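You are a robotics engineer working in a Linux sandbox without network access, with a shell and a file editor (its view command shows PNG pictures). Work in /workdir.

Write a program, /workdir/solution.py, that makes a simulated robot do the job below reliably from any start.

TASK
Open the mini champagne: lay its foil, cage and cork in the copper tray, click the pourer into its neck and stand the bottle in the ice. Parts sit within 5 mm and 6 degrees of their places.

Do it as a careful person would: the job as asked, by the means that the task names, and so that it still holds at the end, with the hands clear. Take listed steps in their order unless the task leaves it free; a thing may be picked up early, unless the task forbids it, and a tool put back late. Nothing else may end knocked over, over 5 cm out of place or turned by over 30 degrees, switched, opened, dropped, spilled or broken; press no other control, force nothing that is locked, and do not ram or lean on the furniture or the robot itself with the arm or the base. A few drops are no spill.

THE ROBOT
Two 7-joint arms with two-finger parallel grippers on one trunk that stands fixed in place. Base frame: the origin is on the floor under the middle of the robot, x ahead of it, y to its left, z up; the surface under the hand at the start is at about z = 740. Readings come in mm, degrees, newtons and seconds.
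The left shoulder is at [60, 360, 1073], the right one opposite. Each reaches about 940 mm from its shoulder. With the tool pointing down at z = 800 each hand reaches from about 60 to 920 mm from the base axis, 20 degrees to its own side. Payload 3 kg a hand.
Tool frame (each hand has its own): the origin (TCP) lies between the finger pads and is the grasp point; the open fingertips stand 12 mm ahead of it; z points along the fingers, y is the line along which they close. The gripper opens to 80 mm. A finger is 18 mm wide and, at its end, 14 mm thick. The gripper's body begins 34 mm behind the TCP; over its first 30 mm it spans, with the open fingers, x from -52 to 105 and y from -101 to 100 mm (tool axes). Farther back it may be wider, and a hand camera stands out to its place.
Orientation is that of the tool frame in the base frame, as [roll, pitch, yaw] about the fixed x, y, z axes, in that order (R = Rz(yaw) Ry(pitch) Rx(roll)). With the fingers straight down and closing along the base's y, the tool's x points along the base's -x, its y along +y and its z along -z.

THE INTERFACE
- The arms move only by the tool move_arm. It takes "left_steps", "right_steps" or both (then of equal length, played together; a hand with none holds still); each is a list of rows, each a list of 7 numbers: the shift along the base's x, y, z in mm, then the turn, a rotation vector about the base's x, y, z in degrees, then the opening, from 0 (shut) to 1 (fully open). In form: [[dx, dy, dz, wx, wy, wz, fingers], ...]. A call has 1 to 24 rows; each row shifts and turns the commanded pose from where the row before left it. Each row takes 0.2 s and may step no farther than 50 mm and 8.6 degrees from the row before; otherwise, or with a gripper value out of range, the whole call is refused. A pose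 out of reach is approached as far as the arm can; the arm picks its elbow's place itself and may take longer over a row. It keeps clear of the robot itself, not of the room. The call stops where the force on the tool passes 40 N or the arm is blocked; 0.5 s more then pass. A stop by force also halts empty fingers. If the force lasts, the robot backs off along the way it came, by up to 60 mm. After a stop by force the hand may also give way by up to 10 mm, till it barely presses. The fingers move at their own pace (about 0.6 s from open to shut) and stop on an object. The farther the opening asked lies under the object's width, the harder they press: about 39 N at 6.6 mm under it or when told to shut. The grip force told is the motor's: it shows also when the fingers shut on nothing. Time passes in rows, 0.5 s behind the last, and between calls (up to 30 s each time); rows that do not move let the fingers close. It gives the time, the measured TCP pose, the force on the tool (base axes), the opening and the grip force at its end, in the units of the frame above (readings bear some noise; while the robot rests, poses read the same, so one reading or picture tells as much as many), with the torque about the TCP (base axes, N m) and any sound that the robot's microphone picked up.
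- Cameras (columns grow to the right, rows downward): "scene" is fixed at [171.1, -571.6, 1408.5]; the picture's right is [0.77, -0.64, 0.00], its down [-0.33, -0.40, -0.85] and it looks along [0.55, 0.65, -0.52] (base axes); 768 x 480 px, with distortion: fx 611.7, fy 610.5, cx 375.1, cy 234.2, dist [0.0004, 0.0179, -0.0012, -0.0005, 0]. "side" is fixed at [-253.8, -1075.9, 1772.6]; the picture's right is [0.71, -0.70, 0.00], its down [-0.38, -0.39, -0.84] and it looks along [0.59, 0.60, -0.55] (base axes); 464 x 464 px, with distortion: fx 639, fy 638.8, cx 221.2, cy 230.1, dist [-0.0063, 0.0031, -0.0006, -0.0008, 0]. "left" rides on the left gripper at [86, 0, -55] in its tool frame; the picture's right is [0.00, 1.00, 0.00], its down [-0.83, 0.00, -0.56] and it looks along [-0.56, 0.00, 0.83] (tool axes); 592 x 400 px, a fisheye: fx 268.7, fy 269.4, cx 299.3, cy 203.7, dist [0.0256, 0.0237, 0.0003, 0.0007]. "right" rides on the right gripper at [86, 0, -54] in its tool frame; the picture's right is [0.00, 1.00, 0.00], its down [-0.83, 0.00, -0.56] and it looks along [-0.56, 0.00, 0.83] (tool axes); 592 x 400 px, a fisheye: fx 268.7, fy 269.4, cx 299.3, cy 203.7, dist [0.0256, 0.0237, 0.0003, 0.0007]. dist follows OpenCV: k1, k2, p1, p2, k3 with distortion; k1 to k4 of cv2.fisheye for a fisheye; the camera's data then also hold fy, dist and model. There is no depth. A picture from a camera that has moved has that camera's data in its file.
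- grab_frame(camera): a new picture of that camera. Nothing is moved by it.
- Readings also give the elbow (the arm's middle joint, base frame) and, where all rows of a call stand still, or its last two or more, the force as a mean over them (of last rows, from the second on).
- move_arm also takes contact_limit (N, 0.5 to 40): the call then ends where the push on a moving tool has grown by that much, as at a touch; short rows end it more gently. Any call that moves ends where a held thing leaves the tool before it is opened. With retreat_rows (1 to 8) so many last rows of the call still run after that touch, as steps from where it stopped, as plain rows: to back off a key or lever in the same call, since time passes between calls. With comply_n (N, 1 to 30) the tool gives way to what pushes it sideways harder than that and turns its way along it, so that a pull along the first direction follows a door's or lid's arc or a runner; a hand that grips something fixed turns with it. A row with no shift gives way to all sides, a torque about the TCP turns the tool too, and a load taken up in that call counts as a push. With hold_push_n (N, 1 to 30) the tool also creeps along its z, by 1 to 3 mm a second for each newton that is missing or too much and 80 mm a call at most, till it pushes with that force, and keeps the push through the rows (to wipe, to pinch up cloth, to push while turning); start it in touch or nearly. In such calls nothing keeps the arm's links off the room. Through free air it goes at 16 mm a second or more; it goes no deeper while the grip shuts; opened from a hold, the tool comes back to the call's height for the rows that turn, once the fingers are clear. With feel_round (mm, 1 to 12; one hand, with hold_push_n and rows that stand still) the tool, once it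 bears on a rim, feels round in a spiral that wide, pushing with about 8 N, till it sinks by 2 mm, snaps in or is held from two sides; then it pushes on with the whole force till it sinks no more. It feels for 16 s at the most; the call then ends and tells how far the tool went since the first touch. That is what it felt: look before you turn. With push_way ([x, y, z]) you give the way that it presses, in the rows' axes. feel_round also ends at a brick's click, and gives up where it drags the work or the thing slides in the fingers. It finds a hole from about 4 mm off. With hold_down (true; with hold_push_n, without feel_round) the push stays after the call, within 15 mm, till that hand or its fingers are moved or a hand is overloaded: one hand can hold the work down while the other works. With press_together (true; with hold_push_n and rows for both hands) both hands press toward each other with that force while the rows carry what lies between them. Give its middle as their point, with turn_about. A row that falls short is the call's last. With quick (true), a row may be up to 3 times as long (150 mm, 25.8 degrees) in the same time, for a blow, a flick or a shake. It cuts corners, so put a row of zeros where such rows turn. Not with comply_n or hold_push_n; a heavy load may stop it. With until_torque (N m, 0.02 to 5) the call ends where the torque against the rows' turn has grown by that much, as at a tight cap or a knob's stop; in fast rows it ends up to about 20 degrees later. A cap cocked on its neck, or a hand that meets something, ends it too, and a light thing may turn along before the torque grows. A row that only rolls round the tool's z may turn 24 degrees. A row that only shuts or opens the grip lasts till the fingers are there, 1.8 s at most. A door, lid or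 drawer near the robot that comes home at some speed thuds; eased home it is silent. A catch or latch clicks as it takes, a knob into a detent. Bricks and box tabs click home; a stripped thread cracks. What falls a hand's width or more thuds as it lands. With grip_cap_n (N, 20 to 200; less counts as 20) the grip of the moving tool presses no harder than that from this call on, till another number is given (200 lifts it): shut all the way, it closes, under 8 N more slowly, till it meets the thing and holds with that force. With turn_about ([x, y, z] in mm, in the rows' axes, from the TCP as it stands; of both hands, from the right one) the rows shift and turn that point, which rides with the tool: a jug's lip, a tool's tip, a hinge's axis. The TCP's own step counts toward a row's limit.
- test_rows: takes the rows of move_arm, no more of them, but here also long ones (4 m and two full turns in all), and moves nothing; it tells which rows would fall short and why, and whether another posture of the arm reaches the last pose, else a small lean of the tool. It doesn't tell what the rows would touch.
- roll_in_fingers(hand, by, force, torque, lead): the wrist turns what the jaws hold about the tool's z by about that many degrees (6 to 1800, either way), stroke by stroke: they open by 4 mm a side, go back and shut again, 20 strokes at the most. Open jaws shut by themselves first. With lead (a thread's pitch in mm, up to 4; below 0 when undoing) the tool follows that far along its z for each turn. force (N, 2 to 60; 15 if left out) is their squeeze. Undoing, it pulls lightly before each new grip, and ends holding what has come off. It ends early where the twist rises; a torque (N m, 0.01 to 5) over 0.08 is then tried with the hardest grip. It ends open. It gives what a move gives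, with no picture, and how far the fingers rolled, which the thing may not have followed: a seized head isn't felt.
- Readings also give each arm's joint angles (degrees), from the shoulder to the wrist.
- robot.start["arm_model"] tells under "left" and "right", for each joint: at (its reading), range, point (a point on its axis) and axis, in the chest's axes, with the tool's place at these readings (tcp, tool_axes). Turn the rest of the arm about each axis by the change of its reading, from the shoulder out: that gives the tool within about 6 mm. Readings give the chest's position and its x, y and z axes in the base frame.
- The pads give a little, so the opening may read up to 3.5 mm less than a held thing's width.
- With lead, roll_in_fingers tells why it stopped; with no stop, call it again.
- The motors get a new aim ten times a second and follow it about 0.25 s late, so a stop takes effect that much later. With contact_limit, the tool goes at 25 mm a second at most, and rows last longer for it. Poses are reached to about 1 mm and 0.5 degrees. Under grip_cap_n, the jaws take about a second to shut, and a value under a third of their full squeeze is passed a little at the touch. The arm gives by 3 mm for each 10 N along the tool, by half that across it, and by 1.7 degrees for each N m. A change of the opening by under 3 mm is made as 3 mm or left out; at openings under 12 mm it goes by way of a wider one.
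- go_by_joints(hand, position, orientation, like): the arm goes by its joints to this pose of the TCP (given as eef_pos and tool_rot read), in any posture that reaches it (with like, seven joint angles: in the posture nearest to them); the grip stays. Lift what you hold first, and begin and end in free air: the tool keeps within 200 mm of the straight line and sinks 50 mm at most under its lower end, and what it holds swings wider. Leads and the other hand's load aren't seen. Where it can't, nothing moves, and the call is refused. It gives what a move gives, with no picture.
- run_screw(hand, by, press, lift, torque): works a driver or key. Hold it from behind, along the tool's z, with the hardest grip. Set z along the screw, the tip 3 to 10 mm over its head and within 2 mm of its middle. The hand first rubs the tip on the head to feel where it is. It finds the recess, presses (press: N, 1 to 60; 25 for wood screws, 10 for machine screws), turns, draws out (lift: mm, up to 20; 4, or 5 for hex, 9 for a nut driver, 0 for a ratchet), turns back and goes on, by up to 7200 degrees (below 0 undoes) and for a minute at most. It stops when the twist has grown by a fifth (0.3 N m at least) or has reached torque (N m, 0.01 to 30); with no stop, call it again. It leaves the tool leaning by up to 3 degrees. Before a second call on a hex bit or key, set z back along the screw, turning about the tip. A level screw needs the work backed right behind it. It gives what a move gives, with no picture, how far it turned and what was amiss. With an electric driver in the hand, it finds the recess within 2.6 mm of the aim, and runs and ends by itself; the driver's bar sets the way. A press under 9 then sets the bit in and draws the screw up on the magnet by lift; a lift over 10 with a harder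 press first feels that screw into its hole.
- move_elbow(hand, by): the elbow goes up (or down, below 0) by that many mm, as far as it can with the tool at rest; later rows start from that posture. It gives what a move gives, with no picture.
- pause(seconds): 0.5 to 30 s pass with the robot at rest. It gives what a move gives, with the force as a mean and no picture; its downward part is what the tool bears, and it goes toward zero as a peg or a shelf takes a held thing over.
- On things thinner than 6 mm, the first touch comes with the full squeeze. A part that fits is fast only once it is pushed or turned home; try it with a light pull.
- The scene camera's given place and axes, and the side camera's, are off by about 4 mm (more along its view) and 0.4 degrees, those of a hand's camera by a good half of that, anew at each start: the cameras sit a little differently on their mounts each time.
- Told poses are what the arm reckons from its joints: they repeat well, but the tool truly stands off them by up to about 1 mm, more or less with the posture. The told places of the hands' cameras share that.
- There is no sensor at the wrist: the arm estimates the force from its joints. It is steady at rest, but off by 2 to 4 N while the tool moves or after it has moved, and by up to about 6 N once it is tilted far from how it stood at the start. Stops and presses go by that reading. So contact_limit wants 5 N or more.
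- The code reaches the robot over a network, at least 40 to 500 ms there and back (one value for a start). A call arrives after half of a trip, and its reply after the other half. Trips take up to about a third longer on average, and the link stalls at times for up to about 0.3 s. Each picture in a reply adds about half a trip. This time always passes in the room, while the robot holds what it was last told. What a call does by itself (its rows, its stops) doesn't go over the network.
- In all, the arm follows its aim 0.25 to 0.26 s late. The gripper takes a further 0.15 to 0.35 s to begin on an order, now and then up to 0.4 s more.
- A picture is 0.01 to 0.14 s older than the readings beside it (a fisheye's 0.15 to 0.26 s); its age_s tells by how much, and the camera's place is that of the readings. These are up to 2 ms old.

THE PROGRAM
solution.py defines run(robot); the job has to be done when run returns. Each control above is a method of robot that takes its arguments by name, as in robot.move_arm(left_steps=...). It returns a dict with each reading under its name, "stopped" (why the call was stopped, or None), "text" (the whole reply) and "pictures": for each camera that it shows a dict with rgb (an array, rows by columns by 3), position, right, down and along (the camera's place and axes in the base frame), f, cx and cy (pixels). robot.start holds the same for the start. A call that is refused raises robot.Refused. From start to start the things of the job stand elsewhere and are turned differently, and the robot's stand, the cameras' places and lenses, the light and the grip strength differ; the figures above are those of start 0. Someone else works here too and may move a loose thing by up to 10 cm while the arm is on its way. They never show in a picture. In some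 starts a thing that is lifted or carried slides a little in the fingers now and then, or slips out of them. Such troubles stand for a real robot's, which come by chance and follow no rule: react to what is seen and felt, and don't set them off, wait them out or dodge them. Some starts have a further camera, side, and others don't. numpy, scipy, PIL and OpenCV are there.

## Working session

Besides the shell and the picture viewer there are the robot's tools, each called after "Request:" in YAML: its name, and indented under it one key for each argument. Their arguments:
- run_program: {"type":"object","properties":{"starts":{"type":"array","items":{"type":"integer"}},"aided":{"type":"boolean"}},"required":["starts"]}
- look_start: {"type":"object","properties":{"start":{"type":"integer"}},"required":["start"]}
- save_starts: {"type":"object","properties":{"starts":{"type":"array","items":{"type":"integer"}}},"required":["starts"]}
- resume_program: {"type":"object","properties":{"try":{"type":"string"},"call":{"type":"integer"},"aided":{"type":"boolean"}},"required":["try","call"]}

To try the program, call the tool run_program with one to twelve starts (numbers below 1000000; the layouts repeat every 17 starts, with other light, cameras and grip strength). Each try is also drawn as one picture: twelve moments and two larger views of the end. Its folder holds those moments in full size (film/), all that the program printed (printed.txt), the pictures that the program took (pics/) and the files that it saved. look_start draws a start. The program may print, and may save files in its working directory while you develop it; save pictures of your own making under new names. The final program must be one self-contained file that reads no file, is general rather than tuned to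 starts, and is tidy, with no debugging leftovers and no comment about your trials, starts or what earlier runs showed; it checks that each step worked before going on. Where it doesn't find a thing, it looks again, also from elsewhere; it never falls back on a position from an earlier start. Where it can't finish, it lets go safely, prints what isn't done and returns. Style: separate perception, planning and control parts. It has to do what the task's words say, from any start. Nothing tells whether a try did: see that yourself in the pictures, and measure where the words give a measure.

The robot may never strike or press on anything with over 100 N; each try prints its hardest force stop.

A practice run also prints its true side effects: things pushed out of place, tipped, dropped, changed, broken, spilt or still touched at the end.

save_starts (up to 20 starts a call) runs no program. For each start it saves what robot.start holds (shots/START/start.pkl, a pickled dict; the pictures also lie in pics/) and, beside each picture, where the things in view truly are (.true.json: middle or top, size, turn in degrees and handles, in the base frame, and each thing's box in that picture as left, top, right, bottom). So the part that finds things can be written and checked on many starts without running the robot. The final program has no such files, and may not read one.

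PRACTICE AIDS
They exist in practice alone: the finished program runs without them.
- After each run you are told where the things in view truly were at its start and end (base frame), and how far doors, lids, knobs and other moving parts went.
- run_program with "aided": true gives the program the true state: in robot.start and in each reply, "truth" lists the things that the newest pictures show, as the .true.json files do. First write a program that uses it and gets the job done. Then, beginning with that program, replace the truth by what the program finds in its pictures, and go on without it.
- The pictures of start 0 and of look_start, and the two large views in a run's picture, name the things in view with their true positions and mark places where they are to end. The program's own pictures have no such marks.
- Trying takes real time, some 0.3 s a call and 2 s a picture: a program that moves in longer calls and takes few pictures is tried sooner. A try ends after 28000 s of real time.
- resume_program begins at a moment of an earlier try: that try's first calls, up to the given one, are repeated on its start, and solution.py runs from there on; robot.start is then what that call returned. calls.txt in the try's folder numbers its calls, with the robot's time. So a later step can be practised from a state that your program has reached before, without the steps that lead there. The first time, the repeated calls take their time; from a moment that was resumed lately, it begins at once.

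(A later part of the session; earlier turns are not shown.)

```bash
cd /workdir && ls && wc -l src/* && cat build.sh
```

```text
build.sh
dev
lg.sh
mont.py
pics
runs
shots
solution.py
src
start0
tools_list.py
view
  125 src/a_base.py
  181 src/b_kit.py
  547 src/c_see.py
  590 src/d_plan.py
  153 src/e_control.py
  247 src/f_job.py
 1843 total
#!/bin/bash
# build.sh [dev]: concatenates src/*.py (and the dev tail) into solution.py
cd /workdir; cat src/*.py > solution.py; [ "$1" = dev ] && cat dev/tail.py >> solution.py; [ -n "$2" ] && cat "$2" >> solution.py
python -c "import ast;ast.parse(open('solution.py').read())" && wc -l solution.py
```

```bash
cd /workdir && cat src/a_base.py src/b_kit.py
```

```text
"""Opens a mini champagne: foil, cage and cork go to their places in the tray, the pourer is
clicked into the neck, and the bottle is stood in the ice.

Lengths are in mm, angles in degrees, forces in newtons; places are in the robot's base frame.
"""
from collections import Counter
from copy import copy
from dataclasses import dataclass, replace
from functools import cache
from itertools import islice, product

import cv2
import numpy as np
from scipy.ndimage import binary_closing, distance_transform_edt, gaussian_filter1d
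from scipy.spatial.transform import Rotation

# ======================================================================================
# Geometry
# ======================================================================================

EX, EY, UP = np.eye(3)


def unit(v):
    return v / np.maximum(np.linalg.norm(v, axis=-1, keepdims=True), 1e-9)


def wrap(angle):
    return (angle + 180) % 360 - 180


def turn(vector):
    """Rotation matrices of rotation vectors."""
    vector = np.asarray(vector, float)
    flat = Rotation.from_rotvec(vector.reshape(-1, 3), degrees=True).as_matrix()
    return flat.reshape(vector.shape + (3,))


def turn_of(matrix):
    """Rotation vectors of rotation matrices."""
    return Rotation.from_matrix(matrix.reshape(-1, 3, 3)).as_rotvec(degrees=True).reshape(matrix.shape[:-1])


def about(axis, angle):
    return turn(np.multiply.outer(angle, axis))


def bearing(v):
    return np.degrees(np.arctan2(v[..., 1], v[..., 0]))


def towards(angle):
    return about(UP, angle)[..., 0]


def angle_between(a, b):
    return np.degrees(np.arccos(np.clip(np.sum(a * b, -1), -1, 1)))


def level_distance(a, b):
    return np.linalg.norm((np.asarray(a) - b)[..., :2], axis=-1)


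def lattice(*axes):
    """All combinations of the values given for each axis, one to a row."""
    return np.stack(np.meshgrid(*axes, indexing='ij'), -1).reshape(-1, len(axes)).astype(float)


class Pose:
    """A place with axes (the columns of `axes`), or a stack of them."""

    def __init__(self, at=(0, 0, 0), axes=np.eye(3)):
        at, axes = np.asarray(at, float), np.asarray(axes, float)
        stack = np.broadcast_shapes(at.shape[:-1], axes.shape[:-2])
        self.at = np.broadcast_to(at, stack + (3,))
        self.axes = np.broadcast_to(axes, stack + (3, 3))

    def __getitem__(self, index):
        return Pose(self.at[index], self.axes[index])

    def __len__(self):
        return len(self.at)

    def __matmul__(self, other):
        return Pose(self.at + (self.axes @ other.at[..., None])[..., 0], self.axes @ other.axes)

    def inverse(self):
        back = np.swapaxes(self.axes, -1, -2)
        return Pose(-(back @ self.at[..., None])[..., 0], back)

    def shifted(self, by):
        return Pose(self.at + by, self.axes)

    def place(self, points):
        """Rows of local points in the outer frame."""
        return points @ np.swapaxes(self.axes, -1, -2) + self.at[..., None, :]

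    def local(self, points):
        """Outer points in this (single) pose's frame."""
        return (points - self.at) @ self.axes

    def step_to(self, goal):
        """The shift and the rotation vector that lead to `goal`."""
        return goal.at - self.at, turn_of(goal.axes @ np.swapaxes(self.axes, -1, -2))

    def near(self, other, shift, angle):
        return all(np.linalg.norm(step) < limit for step, limit in zip(self.step_to(other), (shift, angle)))

    def flat(self):
        return Pose(self.at.reshape(-1, 3), self.axes.reshape(-1, 3, 3))

    @property
    def z(self):
        return self.axes[..., 2]

    @property
    def yaw(self):
        return bearing(self.axes[..., 0])


def join(poses):
    """One stack of all these poses and stacks."""
    stacks = [pose.flat() for pose in poses]
    return Pose(np.concatenate([s.at for s in stacks]), np.concatenate([s.axes for s in stacks]))

# ======================================================================================
# Shapes of the kit and of the hand
# ======================================================================================

TABLE = 740.0


class Solid:
    """A slab with rounded corners: a box, cylinder, ring or ball, as its measures say."""

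    def __init__(self, pose, half, corner=0.0, wall=0.0, pad=0.0):
        self.pose, self.half, self.corner, self.wall, self.pad = pose, np.asarray(half, float), corner, wall, pad

    def moved(self, pose):
        return Solid(pose @ self.pose, self.half, self.corner, self.wall, self.pad)

    def bounds(self):
        extent = np.abs(self.pose.axes) @ self.half + self.pad
        return self.pose.at - extent, self.pose.at + extent

    def distance(self, points):
        out = np.abs(self.pose.local(points)) - self.half
        x, y, z = out[..., 0] + self.corner, out[..., 1] + self.corner, out[..., 2]
        side = np.hypot(np.maximum(x, 0), np.maximum(y, 0)) + np.minimum(np.maximum(x, y), 0) - self.corner
        if self.wall:
            side = np.maximum(side, -side - self.wall)
        return np.hypot(np.maximum(side, 0), np.maximum(z, 0)) + np.minimum(np.maximum(side, z), 0) - self.pad

    def entry(self, eye, rays):
        """How far each ray from `eye` goes before it meets the solid's outer surface."""
        eye, rays, half = self.pose.local(eye), rays @ self.pose.axes + 1e-9, self.half + self.pad
        ends = np.stack([(-half - eye) / rays, (half - eye) / rays])
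        near, far = ends.min(0).max(-1), ends.max(0).min(-1)
        if self.corner + self.pad == half[0]:
            curved = np.array([1, 1, self.pad > 0])
            a, b = (rays * rays) @ curved, (rays * eye) @ curved
            root = np.sqrt(np.maximum(b * b - a * ((eye * eye) @ curved - half[0] ** 2), 0))
            near, far = np.maximum(near, (-b - root) / a), np.minimum(far, (-b + root) / a)
        return np.where((near < far) & (near > 0), near, np.inf)

    def skin(self, spacing):
        """Points on the surface of a box or cylinder."""
        points = lattice(*[np.linspace(-h, h, int(np.ceil(2 * h / spacing)) + 1) for h in self.half])
        points = points[np.any(np.abs(points) > self.half - 1e-6, axis=1)]
        if self.corner:
            points[:, :2] *= (self.corner / np.maximum(level_distance(points, 0), self.corner))[:, None]
        return self.pose.place(points)


def box(low, high):
    low, high = np.array(low, float), np.array(high, float)
    return Solid(Pose((low + high) / 2), (high - low) / 2)


def drum(radius, low, high, wall=0.0, x=0.0):
    return Solid(Pose((x, 0, (low + high) / 2)), (radius, radius, (high - low) / 2), radius, wall)


def ball(centre, radius):
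    return Solid(Pose(centre), (0, 0, 0), pad=radius)


class Round:
    """A turned shape. Its profile runs from the foot up: (height, radius, paint from there on).

    `tilts` are the angles of its axis off the vertical at which it can lie on its side.
    """

    def __init__(self, name, profile, tilts=(90,)):
        self.name, self.tilts = name, tilts
        self.heights, self.radii = np.array([row[:2] for row in profile], float).T
        self.paints = [row[2] for row in profile]
        self.length, self.radius = self.heights[-1], self.radii.max()
        bands = zip(self.heights, self.heights[1:], self.radii, self.radii[1:])
        self.solids = [drum(max(r0, r1), h0, h1) for h0, h1, r0, r1 in bands if h1 > h0]

    def radius_at(self, height):
        return np.interp(height, self.heights, self.radii)

    def middle(self, pose):
        return pose.at + pose.z * self.length / 2

    def rise(self, axis):
        """How high the foot's centre is when the shape rests with its axis along `axis`."""
        up = np.asarray(axis)[..., 2:]
        return np.max(self.radii * np.sqrt(np.maximum(1 - up * up, 0)) - self.heights * up, axis=-1)

    def resting(self, middle, axes, ground):
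        """The pose with these axes and its middle over `middle` that rests on the ground."""
        at = middle - axes[..., 2] * self.length / 2
        return Pose(at * (1, 1, 0) + np.multiply.outer(ground + self.rise(axes[..., 2]), UP), axes)


BOTTLE = Round('bottle', [(0, 28, 'glass'), (95, 28, 'glass'), (105, 26.5, 'glass'), (122, 21.5, 'dark'),
                          (132, 18.5, 'gold'), (150, 15, 'gold'), (173, 13, 'glass'), (181, 13.5, 'glass'),
                          (186, 13.5, 'glass'), (190, 12.5, 'glass')])
FOIL = Round('foil', [(0, 17.7, 'red'), (3, 17.7, 'foil'), (40, 17.7, 'foil'), (42.5, 15.5, 'foil')])
CAGE = Round('cage', [(0, 15.5, None), (26, 14.8, 'gold'), (31.5, 14.8, 'gold'), (35, 11.8, 'gold')])
CORK = Round('cork', [(0, 8.7, 'cork'), (16, 8.7, 'cork'), (16, 11, 'cork'), (18, 12.4, 'cork'), (25, 13, 'cork'),
                      (31.5, 12.4, 'cork'), (34, 10.4, 'cork')], tilts=(76, 90))
POURER = Round('pourer', [(0, 8.2, 'dark'), (18, 8.2, 'dark'), (18, 13.5, 'copper'), (35, 13.5, 'copper'),
                          (40, 7.5, 'copper'), (57, 6.5, 'copper'), (68, 8, 'copper')])
STAND = Round('stand', [(0, 22, 'cork'), (21, 22, 'cork')])


class Tray:
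    """The tray with its ice bucket; x runs from the bucket to the flat part."""
    name = 'tray'
    half, corner, rim, floor = np.array([130.0, 75.0]), 20.0, 18.0, 4.0
    bucket_x, bucket_radius, bucket_top = -55.0, 62.0, 96.0
    ice, well_radius, well_floor = 88.0, 30.0, 16.0
    solids = [Solid(Pose((0, 0, rim / 2)), (*half, rim / 2), corner, wall=8),
              Solid(Pose((0, 0, 0)), (*half, floor / 2), corner),
              drum(bucket_radius, 0, bucket_top, wall=bucket_radius - well_radius, x=bucket_x)]


class Leaflet:
    """The board with the instructions; it leans back, towards its +y, from its lower edge."""
    name = 'leaflet'
    half_width, slope = 210.0, about(EX, -30) @ UP
    solids = [Solid(Pose(153 * slope + 6 * EY, about(EX, -30)), (half_width, 8, 153)), box((-half_width, 0, 0), (half_width, 193, 12))]


TRAY, LEAFLET = Tray(), Leaflet()
HEAD_DOWN = about(EX, 180)

# How high each part sits on its base, and where the leaflet puts each thing in the tray.
SEATS = {(FOIL, BOTTLE): 170, (CAGE, BOTTLE): 175, (CORK, BOTTLE): 174, (POURER, BOTTLE): 172, (POURER, STAND): 3}
IN_TRAY = {FOIL: Pose((40, 35, TRAY.floor)), CAGE: Pose((95, 25, TRAY.floor)),
           CORK: Pose((65, -35, TRAY.floor + CORK.length), HEAD_DOWN),
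           BOTTLE: Pose((TRAY.bucket_x, 0, TRAY.well_floor))}

LABEL_BEARING, LABEL_SPAN, LABEL_HEIGHTS = -90.0, 150.0, (32, 44, 56, 68)


@cache
def dressed(base, parts):
    """The outer shape of a thing with these parts on it."""
    if not parts:
        return base
    layers = [(base, 0)] + [(part, SEATS[part, base]) for part in parts]
    bands = [(h0 + seat, h1 + seat, r0, r1, paint) for shape, seat in layers
             for h0, h1, r0, r1, paint in zip(shape.heights, shape.heights[1:], shape.radii, shape.radii[1:], shape.paints)
             if h1 > h0 and paint]
    levels, profile = np.unique([band[:2] for band in bands]), []
    for span in zip(levels, levels[1:]):
        radii, paint = max(((np.interp(span, band[:2], band[2:4]), band[4]) for band in bands if band[0] < np.mean(span) < band[1]),
                           key=lambda layer: layer[0].sum())
        if profile and abs(profile[-1][1] - radii[0]) < 0.01:
            profile.pop()
        elif profile and profile[-1][1] < radii[0]:
            profile[-1] = (*profile[-1][:2], paint)
        profile += [(span[0], radii[0], paint), (span[1], radii[1], paint)]
    return Round(base.name, profile)


FULL_OPENING = 80.0
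CAMERA = Pose((86, 0, -55), about(EY, -34))
HAND_BODY = [box((-17, -101, -52), (17, 101, -34)), box((-25, -101, -72), (25, 101, -52)),
             box((-32, -101, -110), (32, 101, -72)), box((-28, -95, -150), (28, 95, -110)),
             box((-52, -16, -81), (-25, 16, -45)), drum(44, -207, -108),
             Solid(Pose((91, 0, -67), CAMERA.axes), (14, 13, 14)),
             Solid(Pose((55, 0, -85), about(EY, -24)), (28, 5, 5))]


def fingers(width):
    return [box(*np.sort([(-9, side * (width / 2 + gap), z0), (9, side * (width / 2 + thick), z1)], axis=0))
            for side in (1, -1) for gap, thick, z0, z1 in ((0, 15, -12, 12), (6, 26, -34, -12))]


def hand_solids(tool, width):
    return [solid.moved(tool) for solid in HAND_BODY + fingers(width)]


def hand_frame(heading, tilt):
    """Tool axes that point down, tilted about the closing line towards `heading`.

    The camera is on the side away from `heading`: underneath for a positive tilt.
    """
    return about(UP, heading) @ about(EY, -np.asarray(tilt, float)) @ np.diag([-1.0, 1.0, -1.0])
```

```bash
cd /workdir && sed -n 1,300p src/c_see.py
```

```text
# ======================================================================================
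# Perception
# ======================================================================================

PAINTS = ('copper', 'cork', 'gold', 'foil', 'red', 'ice', 'glass', 'dark', 'light', 'busy', 'label')
LENS_FIELD = 60.0       # half the angle of the lens's picture circle
RING = towards(np.arange(0.0, 360.0, 7.5))
HEADINGS = np.arange(0.0, 360.0, 10.0)
CELL = 10.0
AREA_X, AREA_Y = np.arange(150, 1100, CELL), np.arange(-700, 550, CELL)
AREA = lattice(AREA_X, AREA_Y, [TABLE])      # the part of the table's plane that the arms could reach


def ramp(value, zero, one):
    return np.clip((value - zero) / (one - zero), 0, 1)


def blurred(image, sigma):
    return cv2.GaussianBlur(image, (0, 0), sigma)


def sort_colours(image):
    """How well each pixel of a white-balanced picture matches each paint."""
    hue, saturation, value = cv2.split(cv2.cvtColor(blurred(image, 0.7), cv2.COLOR_RGB2HSV))

    def tint(middle, width, least):
        return ramp(np.abs(wrap(hue - middle)), 1.25 * width, 0.75 * width) * ramp(saturation, 0.6 * least, 1.2 * least)

    level = np.log(value + 0.02)
    dark = ramp(level, np.log(0.45), np.log(0.17))
    busy = ramp(blurred(np.abs(level - blurred(level, 2)), 4), 0.012, 0.035)
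    label = tint(38, 16, 0.12) * ramp(saturation, 0.45, 0.35) * (1 - dark)
    cork = tint(28, 7, 0.32)
    gold = np.maximum(tint(44, 9, 0.3), 0.5 * cork)     # where gold mirrors copper it looks like cork
    foil = np.maximum(gold, tint(31, 11, 0.36))
    glass = np.maximum(tint(120, 45, 0.09), 0.7 * dark)
    return np.dstack([tint(11, 10, 0.24), cork, gold, foil, tint(356, 10, 0.45), tint(208, 18, 0.1) * (1 - dark), glass, dark,
                      ramp(level, np.log(0.35), np.log(0.9)), busy, label])


class View:
    """A picture from a hand's fisheye camera. `blockers` are the solids that may hide things in it."""

    def __init__(self, picture, mount_error=Pose(), blockers=()):
        axes = np.array([picture[key] for key in ('right', 'down', 'along')], float).T
        self.pose = Pose(picture['position'], Rotation.from_matrix(axes).as_matrix()) @ mount_error
        self.eye = self.pose.at
        self.focal = np.array([picture['f'], picture['fy']])
        self.centre = np.array([picture['cx'], picture['cy']])
        self.angles = np.linspace(0, np.pi, 1000)
        self.spans = self.angles * np.polyval([*picture['dist'][3::-1], 1], np.minimum(self.angles, 1.3) ** 2)
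        image = np.asarray(picture['rgb'], np.float32) / 255
        self.size = np.array(image.shape[1::-1])
        middling = image[::4, ::4][np.abs(image[::4, ::4].mean(-1) - 0.55) < 0.33]
        self.image = image / np.median(middling / middling.mean(-1, keepdims=True), axis=0)
        self.paints = sort_colours(self.image)
        # One ray for each block of 4 x 4 pixels, and how far the camera sees along it.
        blocks = (np.dstack(np.meshgrid(*[np.arange(1.5, n + 1, 4) for n in self.size], indexing='ij')) - self.centre) / self.focal
        angle = np.interp(np.linalg.norm(blocks, axis=-1, keepdims=True), self.spans, self.angles)
        self.rays = np.dstack([unit(blocks) * np.sin(angle), np.cos(angle)]) @ self.pose.axes.T
        self.sight = np.where(np.degrees(angle[..., 0]) < LENS_FIELD, np.inf, 0)
        self.sight = self.behind(blockers).sight

    def behind(self, solids, blank=False):
        """This view with more solids in the way; with `blank`, their pixels show nothing at any distance."""
        view = copy(self)
        view.sight = self.sight.copy()
        for solid in solids:
            way, size = solid.pose.at - self.eye, np.linalg.norm(solid.half) + solid.pad
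            aimed = (self.rays @ way > np.sqrt(max(way @ way - size * size, 0))) | (way @ way < size * size)
            entry = solid.entry(self.eye, self.rays[aimed])
            view.sight[aimed] = np.minimum(view.sight[aimed], np.where(blank & np.isfinite(entry), 0, entry))
        return view

    def project(self, points):
        local = self.pose.local(points)
        off = np.hypot(local[..., 0], local[..., 1]) + 1e-9
        span = np.interp(np.arctan2(off, local[..., 2]), self.angles, self.spans)
        return local[..., :2] * (span / off)[..., None] * self.focal + self.centre

    def index(self, pixels):
        return np.moveaxis(np.clip(np.rint(pixels), 0, self.size - 1).astype(int), -1, 0)

    def shows(self, points, pixels):
        u, v = self.index(pixels)
        inside = (np.minimum(u, v) > 2) & (u < self.size[0] - 3) & (v < self.size[1] - 3)
        return inside & (np.linalg.norm(points - self.eye, axis=-1) < self.sight[u // 4, v // 4])

    def paint(self, pixels, paints):
        u, v = self.index(pixels)
        return self.paints[v, u, paints]

    def read(self, points, paints):
        """The match with the paints at these points (zero if hidden), and which points are in sight."""
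        pixels = self.project(points)
        shown = self.shows(points, pixels)
        return self.paint(pixels, paints) * shown, shown

    def colours(self, pixels):
        return cv2.remap(self.image, pixels.astype(np.float32), None, cv2.INTER_LINEAR, borderMode=cv2.BORDER_REPLICATE)


class Appearance:
    """What a thing looks like.

    `probes` gives points that should show their paint (marked 1) and points that should not (0);
    `outline` gives points on its edges, with the edge's direction, the outward direction and the paint.
    """

    def match(self, poses, views):
        """From 0 to 1: how well the views show the thing at each of these poses."""
        sums = np.zeros((2, len(poses), 2))
        for view in views:
            points, paints, wanted = self.probes(poses, view.eye)
            sums += np.array(view.read(points, paints)) @ np.stack([wanted / wanted.sum(), (1 - wanted) / (1 - wanted).sum()], 1)
        inside, outside = (sums[0] / np.maximum(sums[1], (0.5, 0.2))).T
        return inside - outside

    def share_shown(self, pose, view):
        points, paints, wanted = self.probes(pose[None], view.eye)
        return view.read(points, paints)[1][0, wanted > 0].mean()

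    def search(self, poses, views, step, swing=0.0):
        """The best matching pose near any of the given ones, and its match."""
        poses = poses[np.argsort(-self.match(poses, views))[:12]]
        moves = lattice((0, -1, 1), (0, -1, 1), (0, -1, 1) if swing else (0,))
        for scale in (0.6, 0.4, 0.25, 0.15):
            pivots = poses.place(self.pivot[None])
            near = Pose(pivots + moves * (step, step, 0) * scale, about(UP, moves[:, 2] * swing * scale))
            near = near @ poses[:, None].shifted(-pivots)
            values = self.match(near.flat(), views).reshape(len(poses), -1)
            poses = near[np.arange(len(poses)), values.argmax(1)]
        return poses[values.max(1).argmax()], values.max()

    def fit(self, pose, views, spread, frame=np.eye(3), blurs=(5, 2.5, 1.2, 0.8)):
        """The pose whose outline lies on the edges in the views, and the share of it that found an edge.

        `spread` tells how far the pose may be off, in shifts along and turns about the axes of `frame`.
        """
        pivot = pose.place(self.pivot[None])[0]
        stiffness, change = np.asarray(spread, float) ** -2, np.zeros(6)

        def posed(by):
            return Pose(pivot + by[..., :3] @ frame.T, turn(by[..., 3:] @ frame.T)) @ pose.shifted(-pivot)

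        for blur in blurs:
            offsets = np.arange(-3 * blur - 4, 3 * blur + 4.1, 0.5)
            variants = posed(change + np.vstack([np.zeros(6), 0.1 * np.eye(6)]))
            slopes, strength = map(np.concatenate, zip(*[self.edges(variants, view, offsets, blur) for view in views]))
            step = np.zeros(6)
            for _ in range(12):
                weights = strength * np.exp(-0.5 * ((offsets - (slopes @ step)[:, None]) / blur) ** 2)
                mass = weights.sum(1)
                trust, aim = mass / (mass + 0.6), weights @ offsets / (mass + 1e-9)
                pull = slopes.T * trust / (blur * blur * max(len(mass) / 60, 1))
                step = np.linalg.solve(pull @ slopes + np.diag(stiffness), pull @ aim - stiffness * change)
            change += step
        return posed(change), np.sum(mass > 0.3) / max(len(mass), 20)

    def edges(self, variants, view, offsets, blur):
        """For each outline point: how the variants move it, and the edge strength across it."""
        points, along, outward, paints = self.outline(variants[0], view.eye)
        places = variants[0].place(points)
        pixels = view.project(places)
        shown = view.shows(places, pixels)
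        if not shown.any():
            return np.zeros((0, 6)), np.zeros((0, len(offsets)))
        points, along, outward, paints, pixels = (a[shown] for a in (points, along, outward, paints, pixels))
        ahead, aside = (view.project(variants[0].place(points + 0.2 * way)) - pixels for way in (along, outward))
        across = unit(ahead)[:, ::-1] * (1, -1)
        across *= np.sign(np.sum(across * aside, 1, keepdims=True))
        slopes = np.sum((view.project(variants[1:].place(points)) - pixels) * across, -1).T / 0.1
        profile = pixels[:, None] + offsets[:, None] * across[:, None]
        contrast = np.linalg.norm(gaussian_filter1d(view.colours(profile), max(1.4, blur / 1.5), axis=1, order=1), axis=2)
        inner, outer = (view.paint(profile + side * across[:, None], paints[:, None]) for side in (-2.2, 2.2))
        strength = contrast * ramp(inner - outer, 0.05, 0.45)
        return slopes, (strength / (strength.max(1, keepdims=True) + 0.005)) ** 2


class RoundAppearance(Appearance):
    """A turned shape, of which only the part above the height `above` counts."""
    INSIDE, OUTSIDE, SLANT_STEP = 47, 29, 10

    def __init__(self, shape, above=0.0):
        self.shape, self.above = shape, above
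        self.pivot = UP * (above + shape.length) / 2
        self.paints = np.array([PAINTS.index(paint) if paint else -1 for paint in shape.paints])
        self.marks, self.mark_paints = map(np.array, zip(*[self.marks_from(slant) for slant in np.arange(0, 181, self.SLANT_STEP)]))

    def solid_at(self, points, margin=0.0):
        shape, heights = self.shape, points[..., 2]
        painted = self.paints[np.searchsorted(shape.heights, heights) - 1] >= 0
        return painted & (level_distance(points, 0) < np.interp(heights, shape.heights, shape.radii, 0, 0) - margin)

    def marks_from(self, slant):
        """Points spread over the surface that is seen from this far off the axis, then points just beside it; and their paints."""
        shape, frame = self.shape, about(EY, slant)
        cell, reach, side = max(1.0, shape.length / 90), shape.length / 2 + shape.radius, shape.radius + 8
        grid = np.arange(-reach, reach, cell), np.arange(-side, side, cell), np.arange(reach, -reach, -cell)
        points = lattice(*grid).reshape(*map(len, grid), 3) @ frame.T + UP * shape.length / 2
        solid = self.solid_at(points)
        covered, depth = solid.any(-1), solid.argmax(-1)
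        beyond, nearest = distance_transform_edt(~covered, return_indices=True)
        marks = np.take_along_axis(points, depth[tuple(nearest)][..., None, None], 2)[:, :, 0]
        heights = marks[tuple(nearest)][..., 2]
        zones = (distance_transform_edt(covered) * cell > 2.5, self.INSIDE), (np.abs(beyond * cell - 4.5) < cell, self.OUTSIDE)
        cells = [np.flatnonzero(zone & (heights > self.above)) for zone, _ in zones]
        chosen = np.concatenate([np.resize(c, max(len(c), 1))[np.linspace(0, len(c) - 1, count).astype(int)] for c, (_, count) in zip(cells, zones)])
        return marks.reshape(-1, 3)[chosen], self.paints[np.searchsorted(shape.heights, heights.ravel()[chosen]) - 1]

    def probes(self, poses, eye):
        sight = unit(eye - poses.place(self.pivot[None])[:, 0])
        side = unit(np.cross(poses.z, sight))
        facing = Pose(poses.at, np.stack([np.cross(side, poses.z), side, poses.z], -1))
        slants = np.rint(angle_between(poses.z, sight) / self.SLANT_STEP).astype(int)
        return facing.place(self.marks[slants]), self.mark_paints[slants], np.repeat([1.0, 0.0], (self.INSIDE, self.OUTSIDE))

    def outline(self, pose, eye):
        eye, shape = pose.local(eye), self.shape
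        heights = np.concatenate([[0], shape.heights, [shape.length]])
        radii = np.concatenate([[0], shape.radii, [0]])
        paints = np.concatenate([self.paints[:1], self.paints[:-1], self.paints[-2:-1]])
        out, up = unit(np.stack([np.diff(heights), -np.diff(radii)], 1)).T
        limit = (out * radii[:-1] + up * (heights[:-1] - eye[2]))
        facing = np.outer(out, RING @ eye) > limit[:, None]
        edges = []
        for i in np.flatnonzero(paints >= 0):
            ends = [(radii[j], heights[j]) for j in (i, i + 1)]
            slant = np.subtract(*ends[::-1])
            if abs(limit[i]) < out[i] * np.hypot(*eye[:2]):
                spread = np.degrees(np.arccos(limit[i] / (out[i] * np.hypot(*eye[:2]))))
                count = int(np.linalg.norm(slant) // 2) + 1
                for way in towards(bearing(eye) + np.array([-spread, spread])):
                    for radius, height in ends[0] + np.outer((np.arange(count) + 0.5) / count, slant):
                        edges.append((way * radius + UP * height, unit(way * slant[0] + UP * slant[1]), way * out[i] + UP * up[i], paints[i]))
            for (radius, height), other, sign in zip(ends, (i - 1, i + 1), (-1, 1)):
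                if radius:
                    away = unit(sign * slant)
                    for way in RING[facing[i] & (~facing[other] | (paints[other] != paints[i]))][::2 if radius < 16 else 1]:
                        edges.append((way * radius + UP * height, np.cross(UP, way), way * away[0] + UP * away[1], paints[i]))
        points, along, outward, paints = map(np.array, zip(*edges))
        sights = points + unit(eye - points) * np.linspace(2, 1.2 * shape.length, 40)[:, None, None]
        keep = ~self.solid_at(sights, 0.3).any(0) & (points[:, 2] >= self.above)
        return points[keep], along[keep], outward[keep], paints[keep]


def edge(start, end, outward, paint, spacing):
    """Rows of point, direction, outward direction and paint along a straight edge."""
    start, end = np.array(start, float), np.array(end, float)
    count = max(int(np.linalg.norm(end - start) / spacing), 1)
    return [(start + (end - start) * (i + 0.5) / count, unit(end - start), np.array(outward, float), PAINTS.index(paint))
            for i in range(count)]


class EdgedAppearance(Appearance):
    """A thing whose edges are the same from wherever it is seen."""

    def __init__(self, edges, pivot, margin, extra=()):
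        self.edges_, self.pivot = tuple(map(np.array, zip(*edges))), np.array(pivot, float)
        self.marks = [(point + side * margin * outward, paint, side < 0)
                      for point, _, outward, paint in edges[::3] for side in (-1, 1)] + list(extra)

    def probes(self, poses, eye):
        points, paints, wanted = map(np.array, zip(*self.marks))
        return poses.place(points), paints, 1.0 * wanted

    def outline(self, pose, eye):
        return self.edges_


def pad_appearance(mount):
    """The dark pads of the fully open fingers, in the tool's frame."""
    edges = []
    for side in (1, -1):
        for start, end, outward in (((8.8, 42, 9.9), (8.8, 48.6, 9.9), UP), ((8.8, 49.6, 8.9), (8.8, 49.6, -3.6), EY),
                                    ((6.8, 48.6, -5.2), (-7.8, 48.6, -5.2), EY), ((-8.8, 47.6, -5.2), (-8.8, 41.5, -5.2), -UP)):
            edges += edge(*np.array([start, end, outward]) * (1, side, 1), 'dark', 0.8)
    return EdgedAppearance(edges, mount, 1.0)


def calibrate_camera(picture, tool):
    """How a hand's camera sits off its told place, from where it sees the hand's own pads."""
    view = View(picture)
    pads = pad_appearance(tool.local(view.eye))
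    guesses = tool @ Pose(lattice(*[np.arange(-8.0, 8.1)] * 3))
    seen, _ = pads.fit(guesses[pads.match(guesses, [view]).argmax()], [view], (3, 3, 3, 0.2, 0.2, 0.2), tool.axes, (2, 1.2, 0.8))
    return view.pose.inverse() @ tool @ seen.inverse() @ view.pose


class TrayAppearance(Appearance):
    """The tray's rim and the bucket's wall: two sections (outward, up), each swept round a track."""
    pivot = np.array([TRAY.bucket_x, 0, 0])
    rim = [(-1.0, 0.3), (0, 2), (0, 16.5), (-1, 18)], [(-2.5, 18), (-3.5, 16.5), (-6.5, 4)]
    wall = [(52, 4), (62, 94), (61.5, 96)], [(59.5, 96), (57.5, 88)]

    def __init__(self):
        corners = np.repeat(np.array([(1, 1), (-1, 1), (-1, -1), (1, -1)]) * (TRAY.half - TRAY.corner), 4, axis=0)
        angles = (np.arange(4)[:, None] * 90 + np.arange(0, 91, 30)).ravel()
        track = [(*corner, 0, angle) for corner, angle in zip(corners, angles)]
        for a, b, angle in zip(corners[3::4], np.roll(corners, -4, 0)[::4], angles[3::4]):
```

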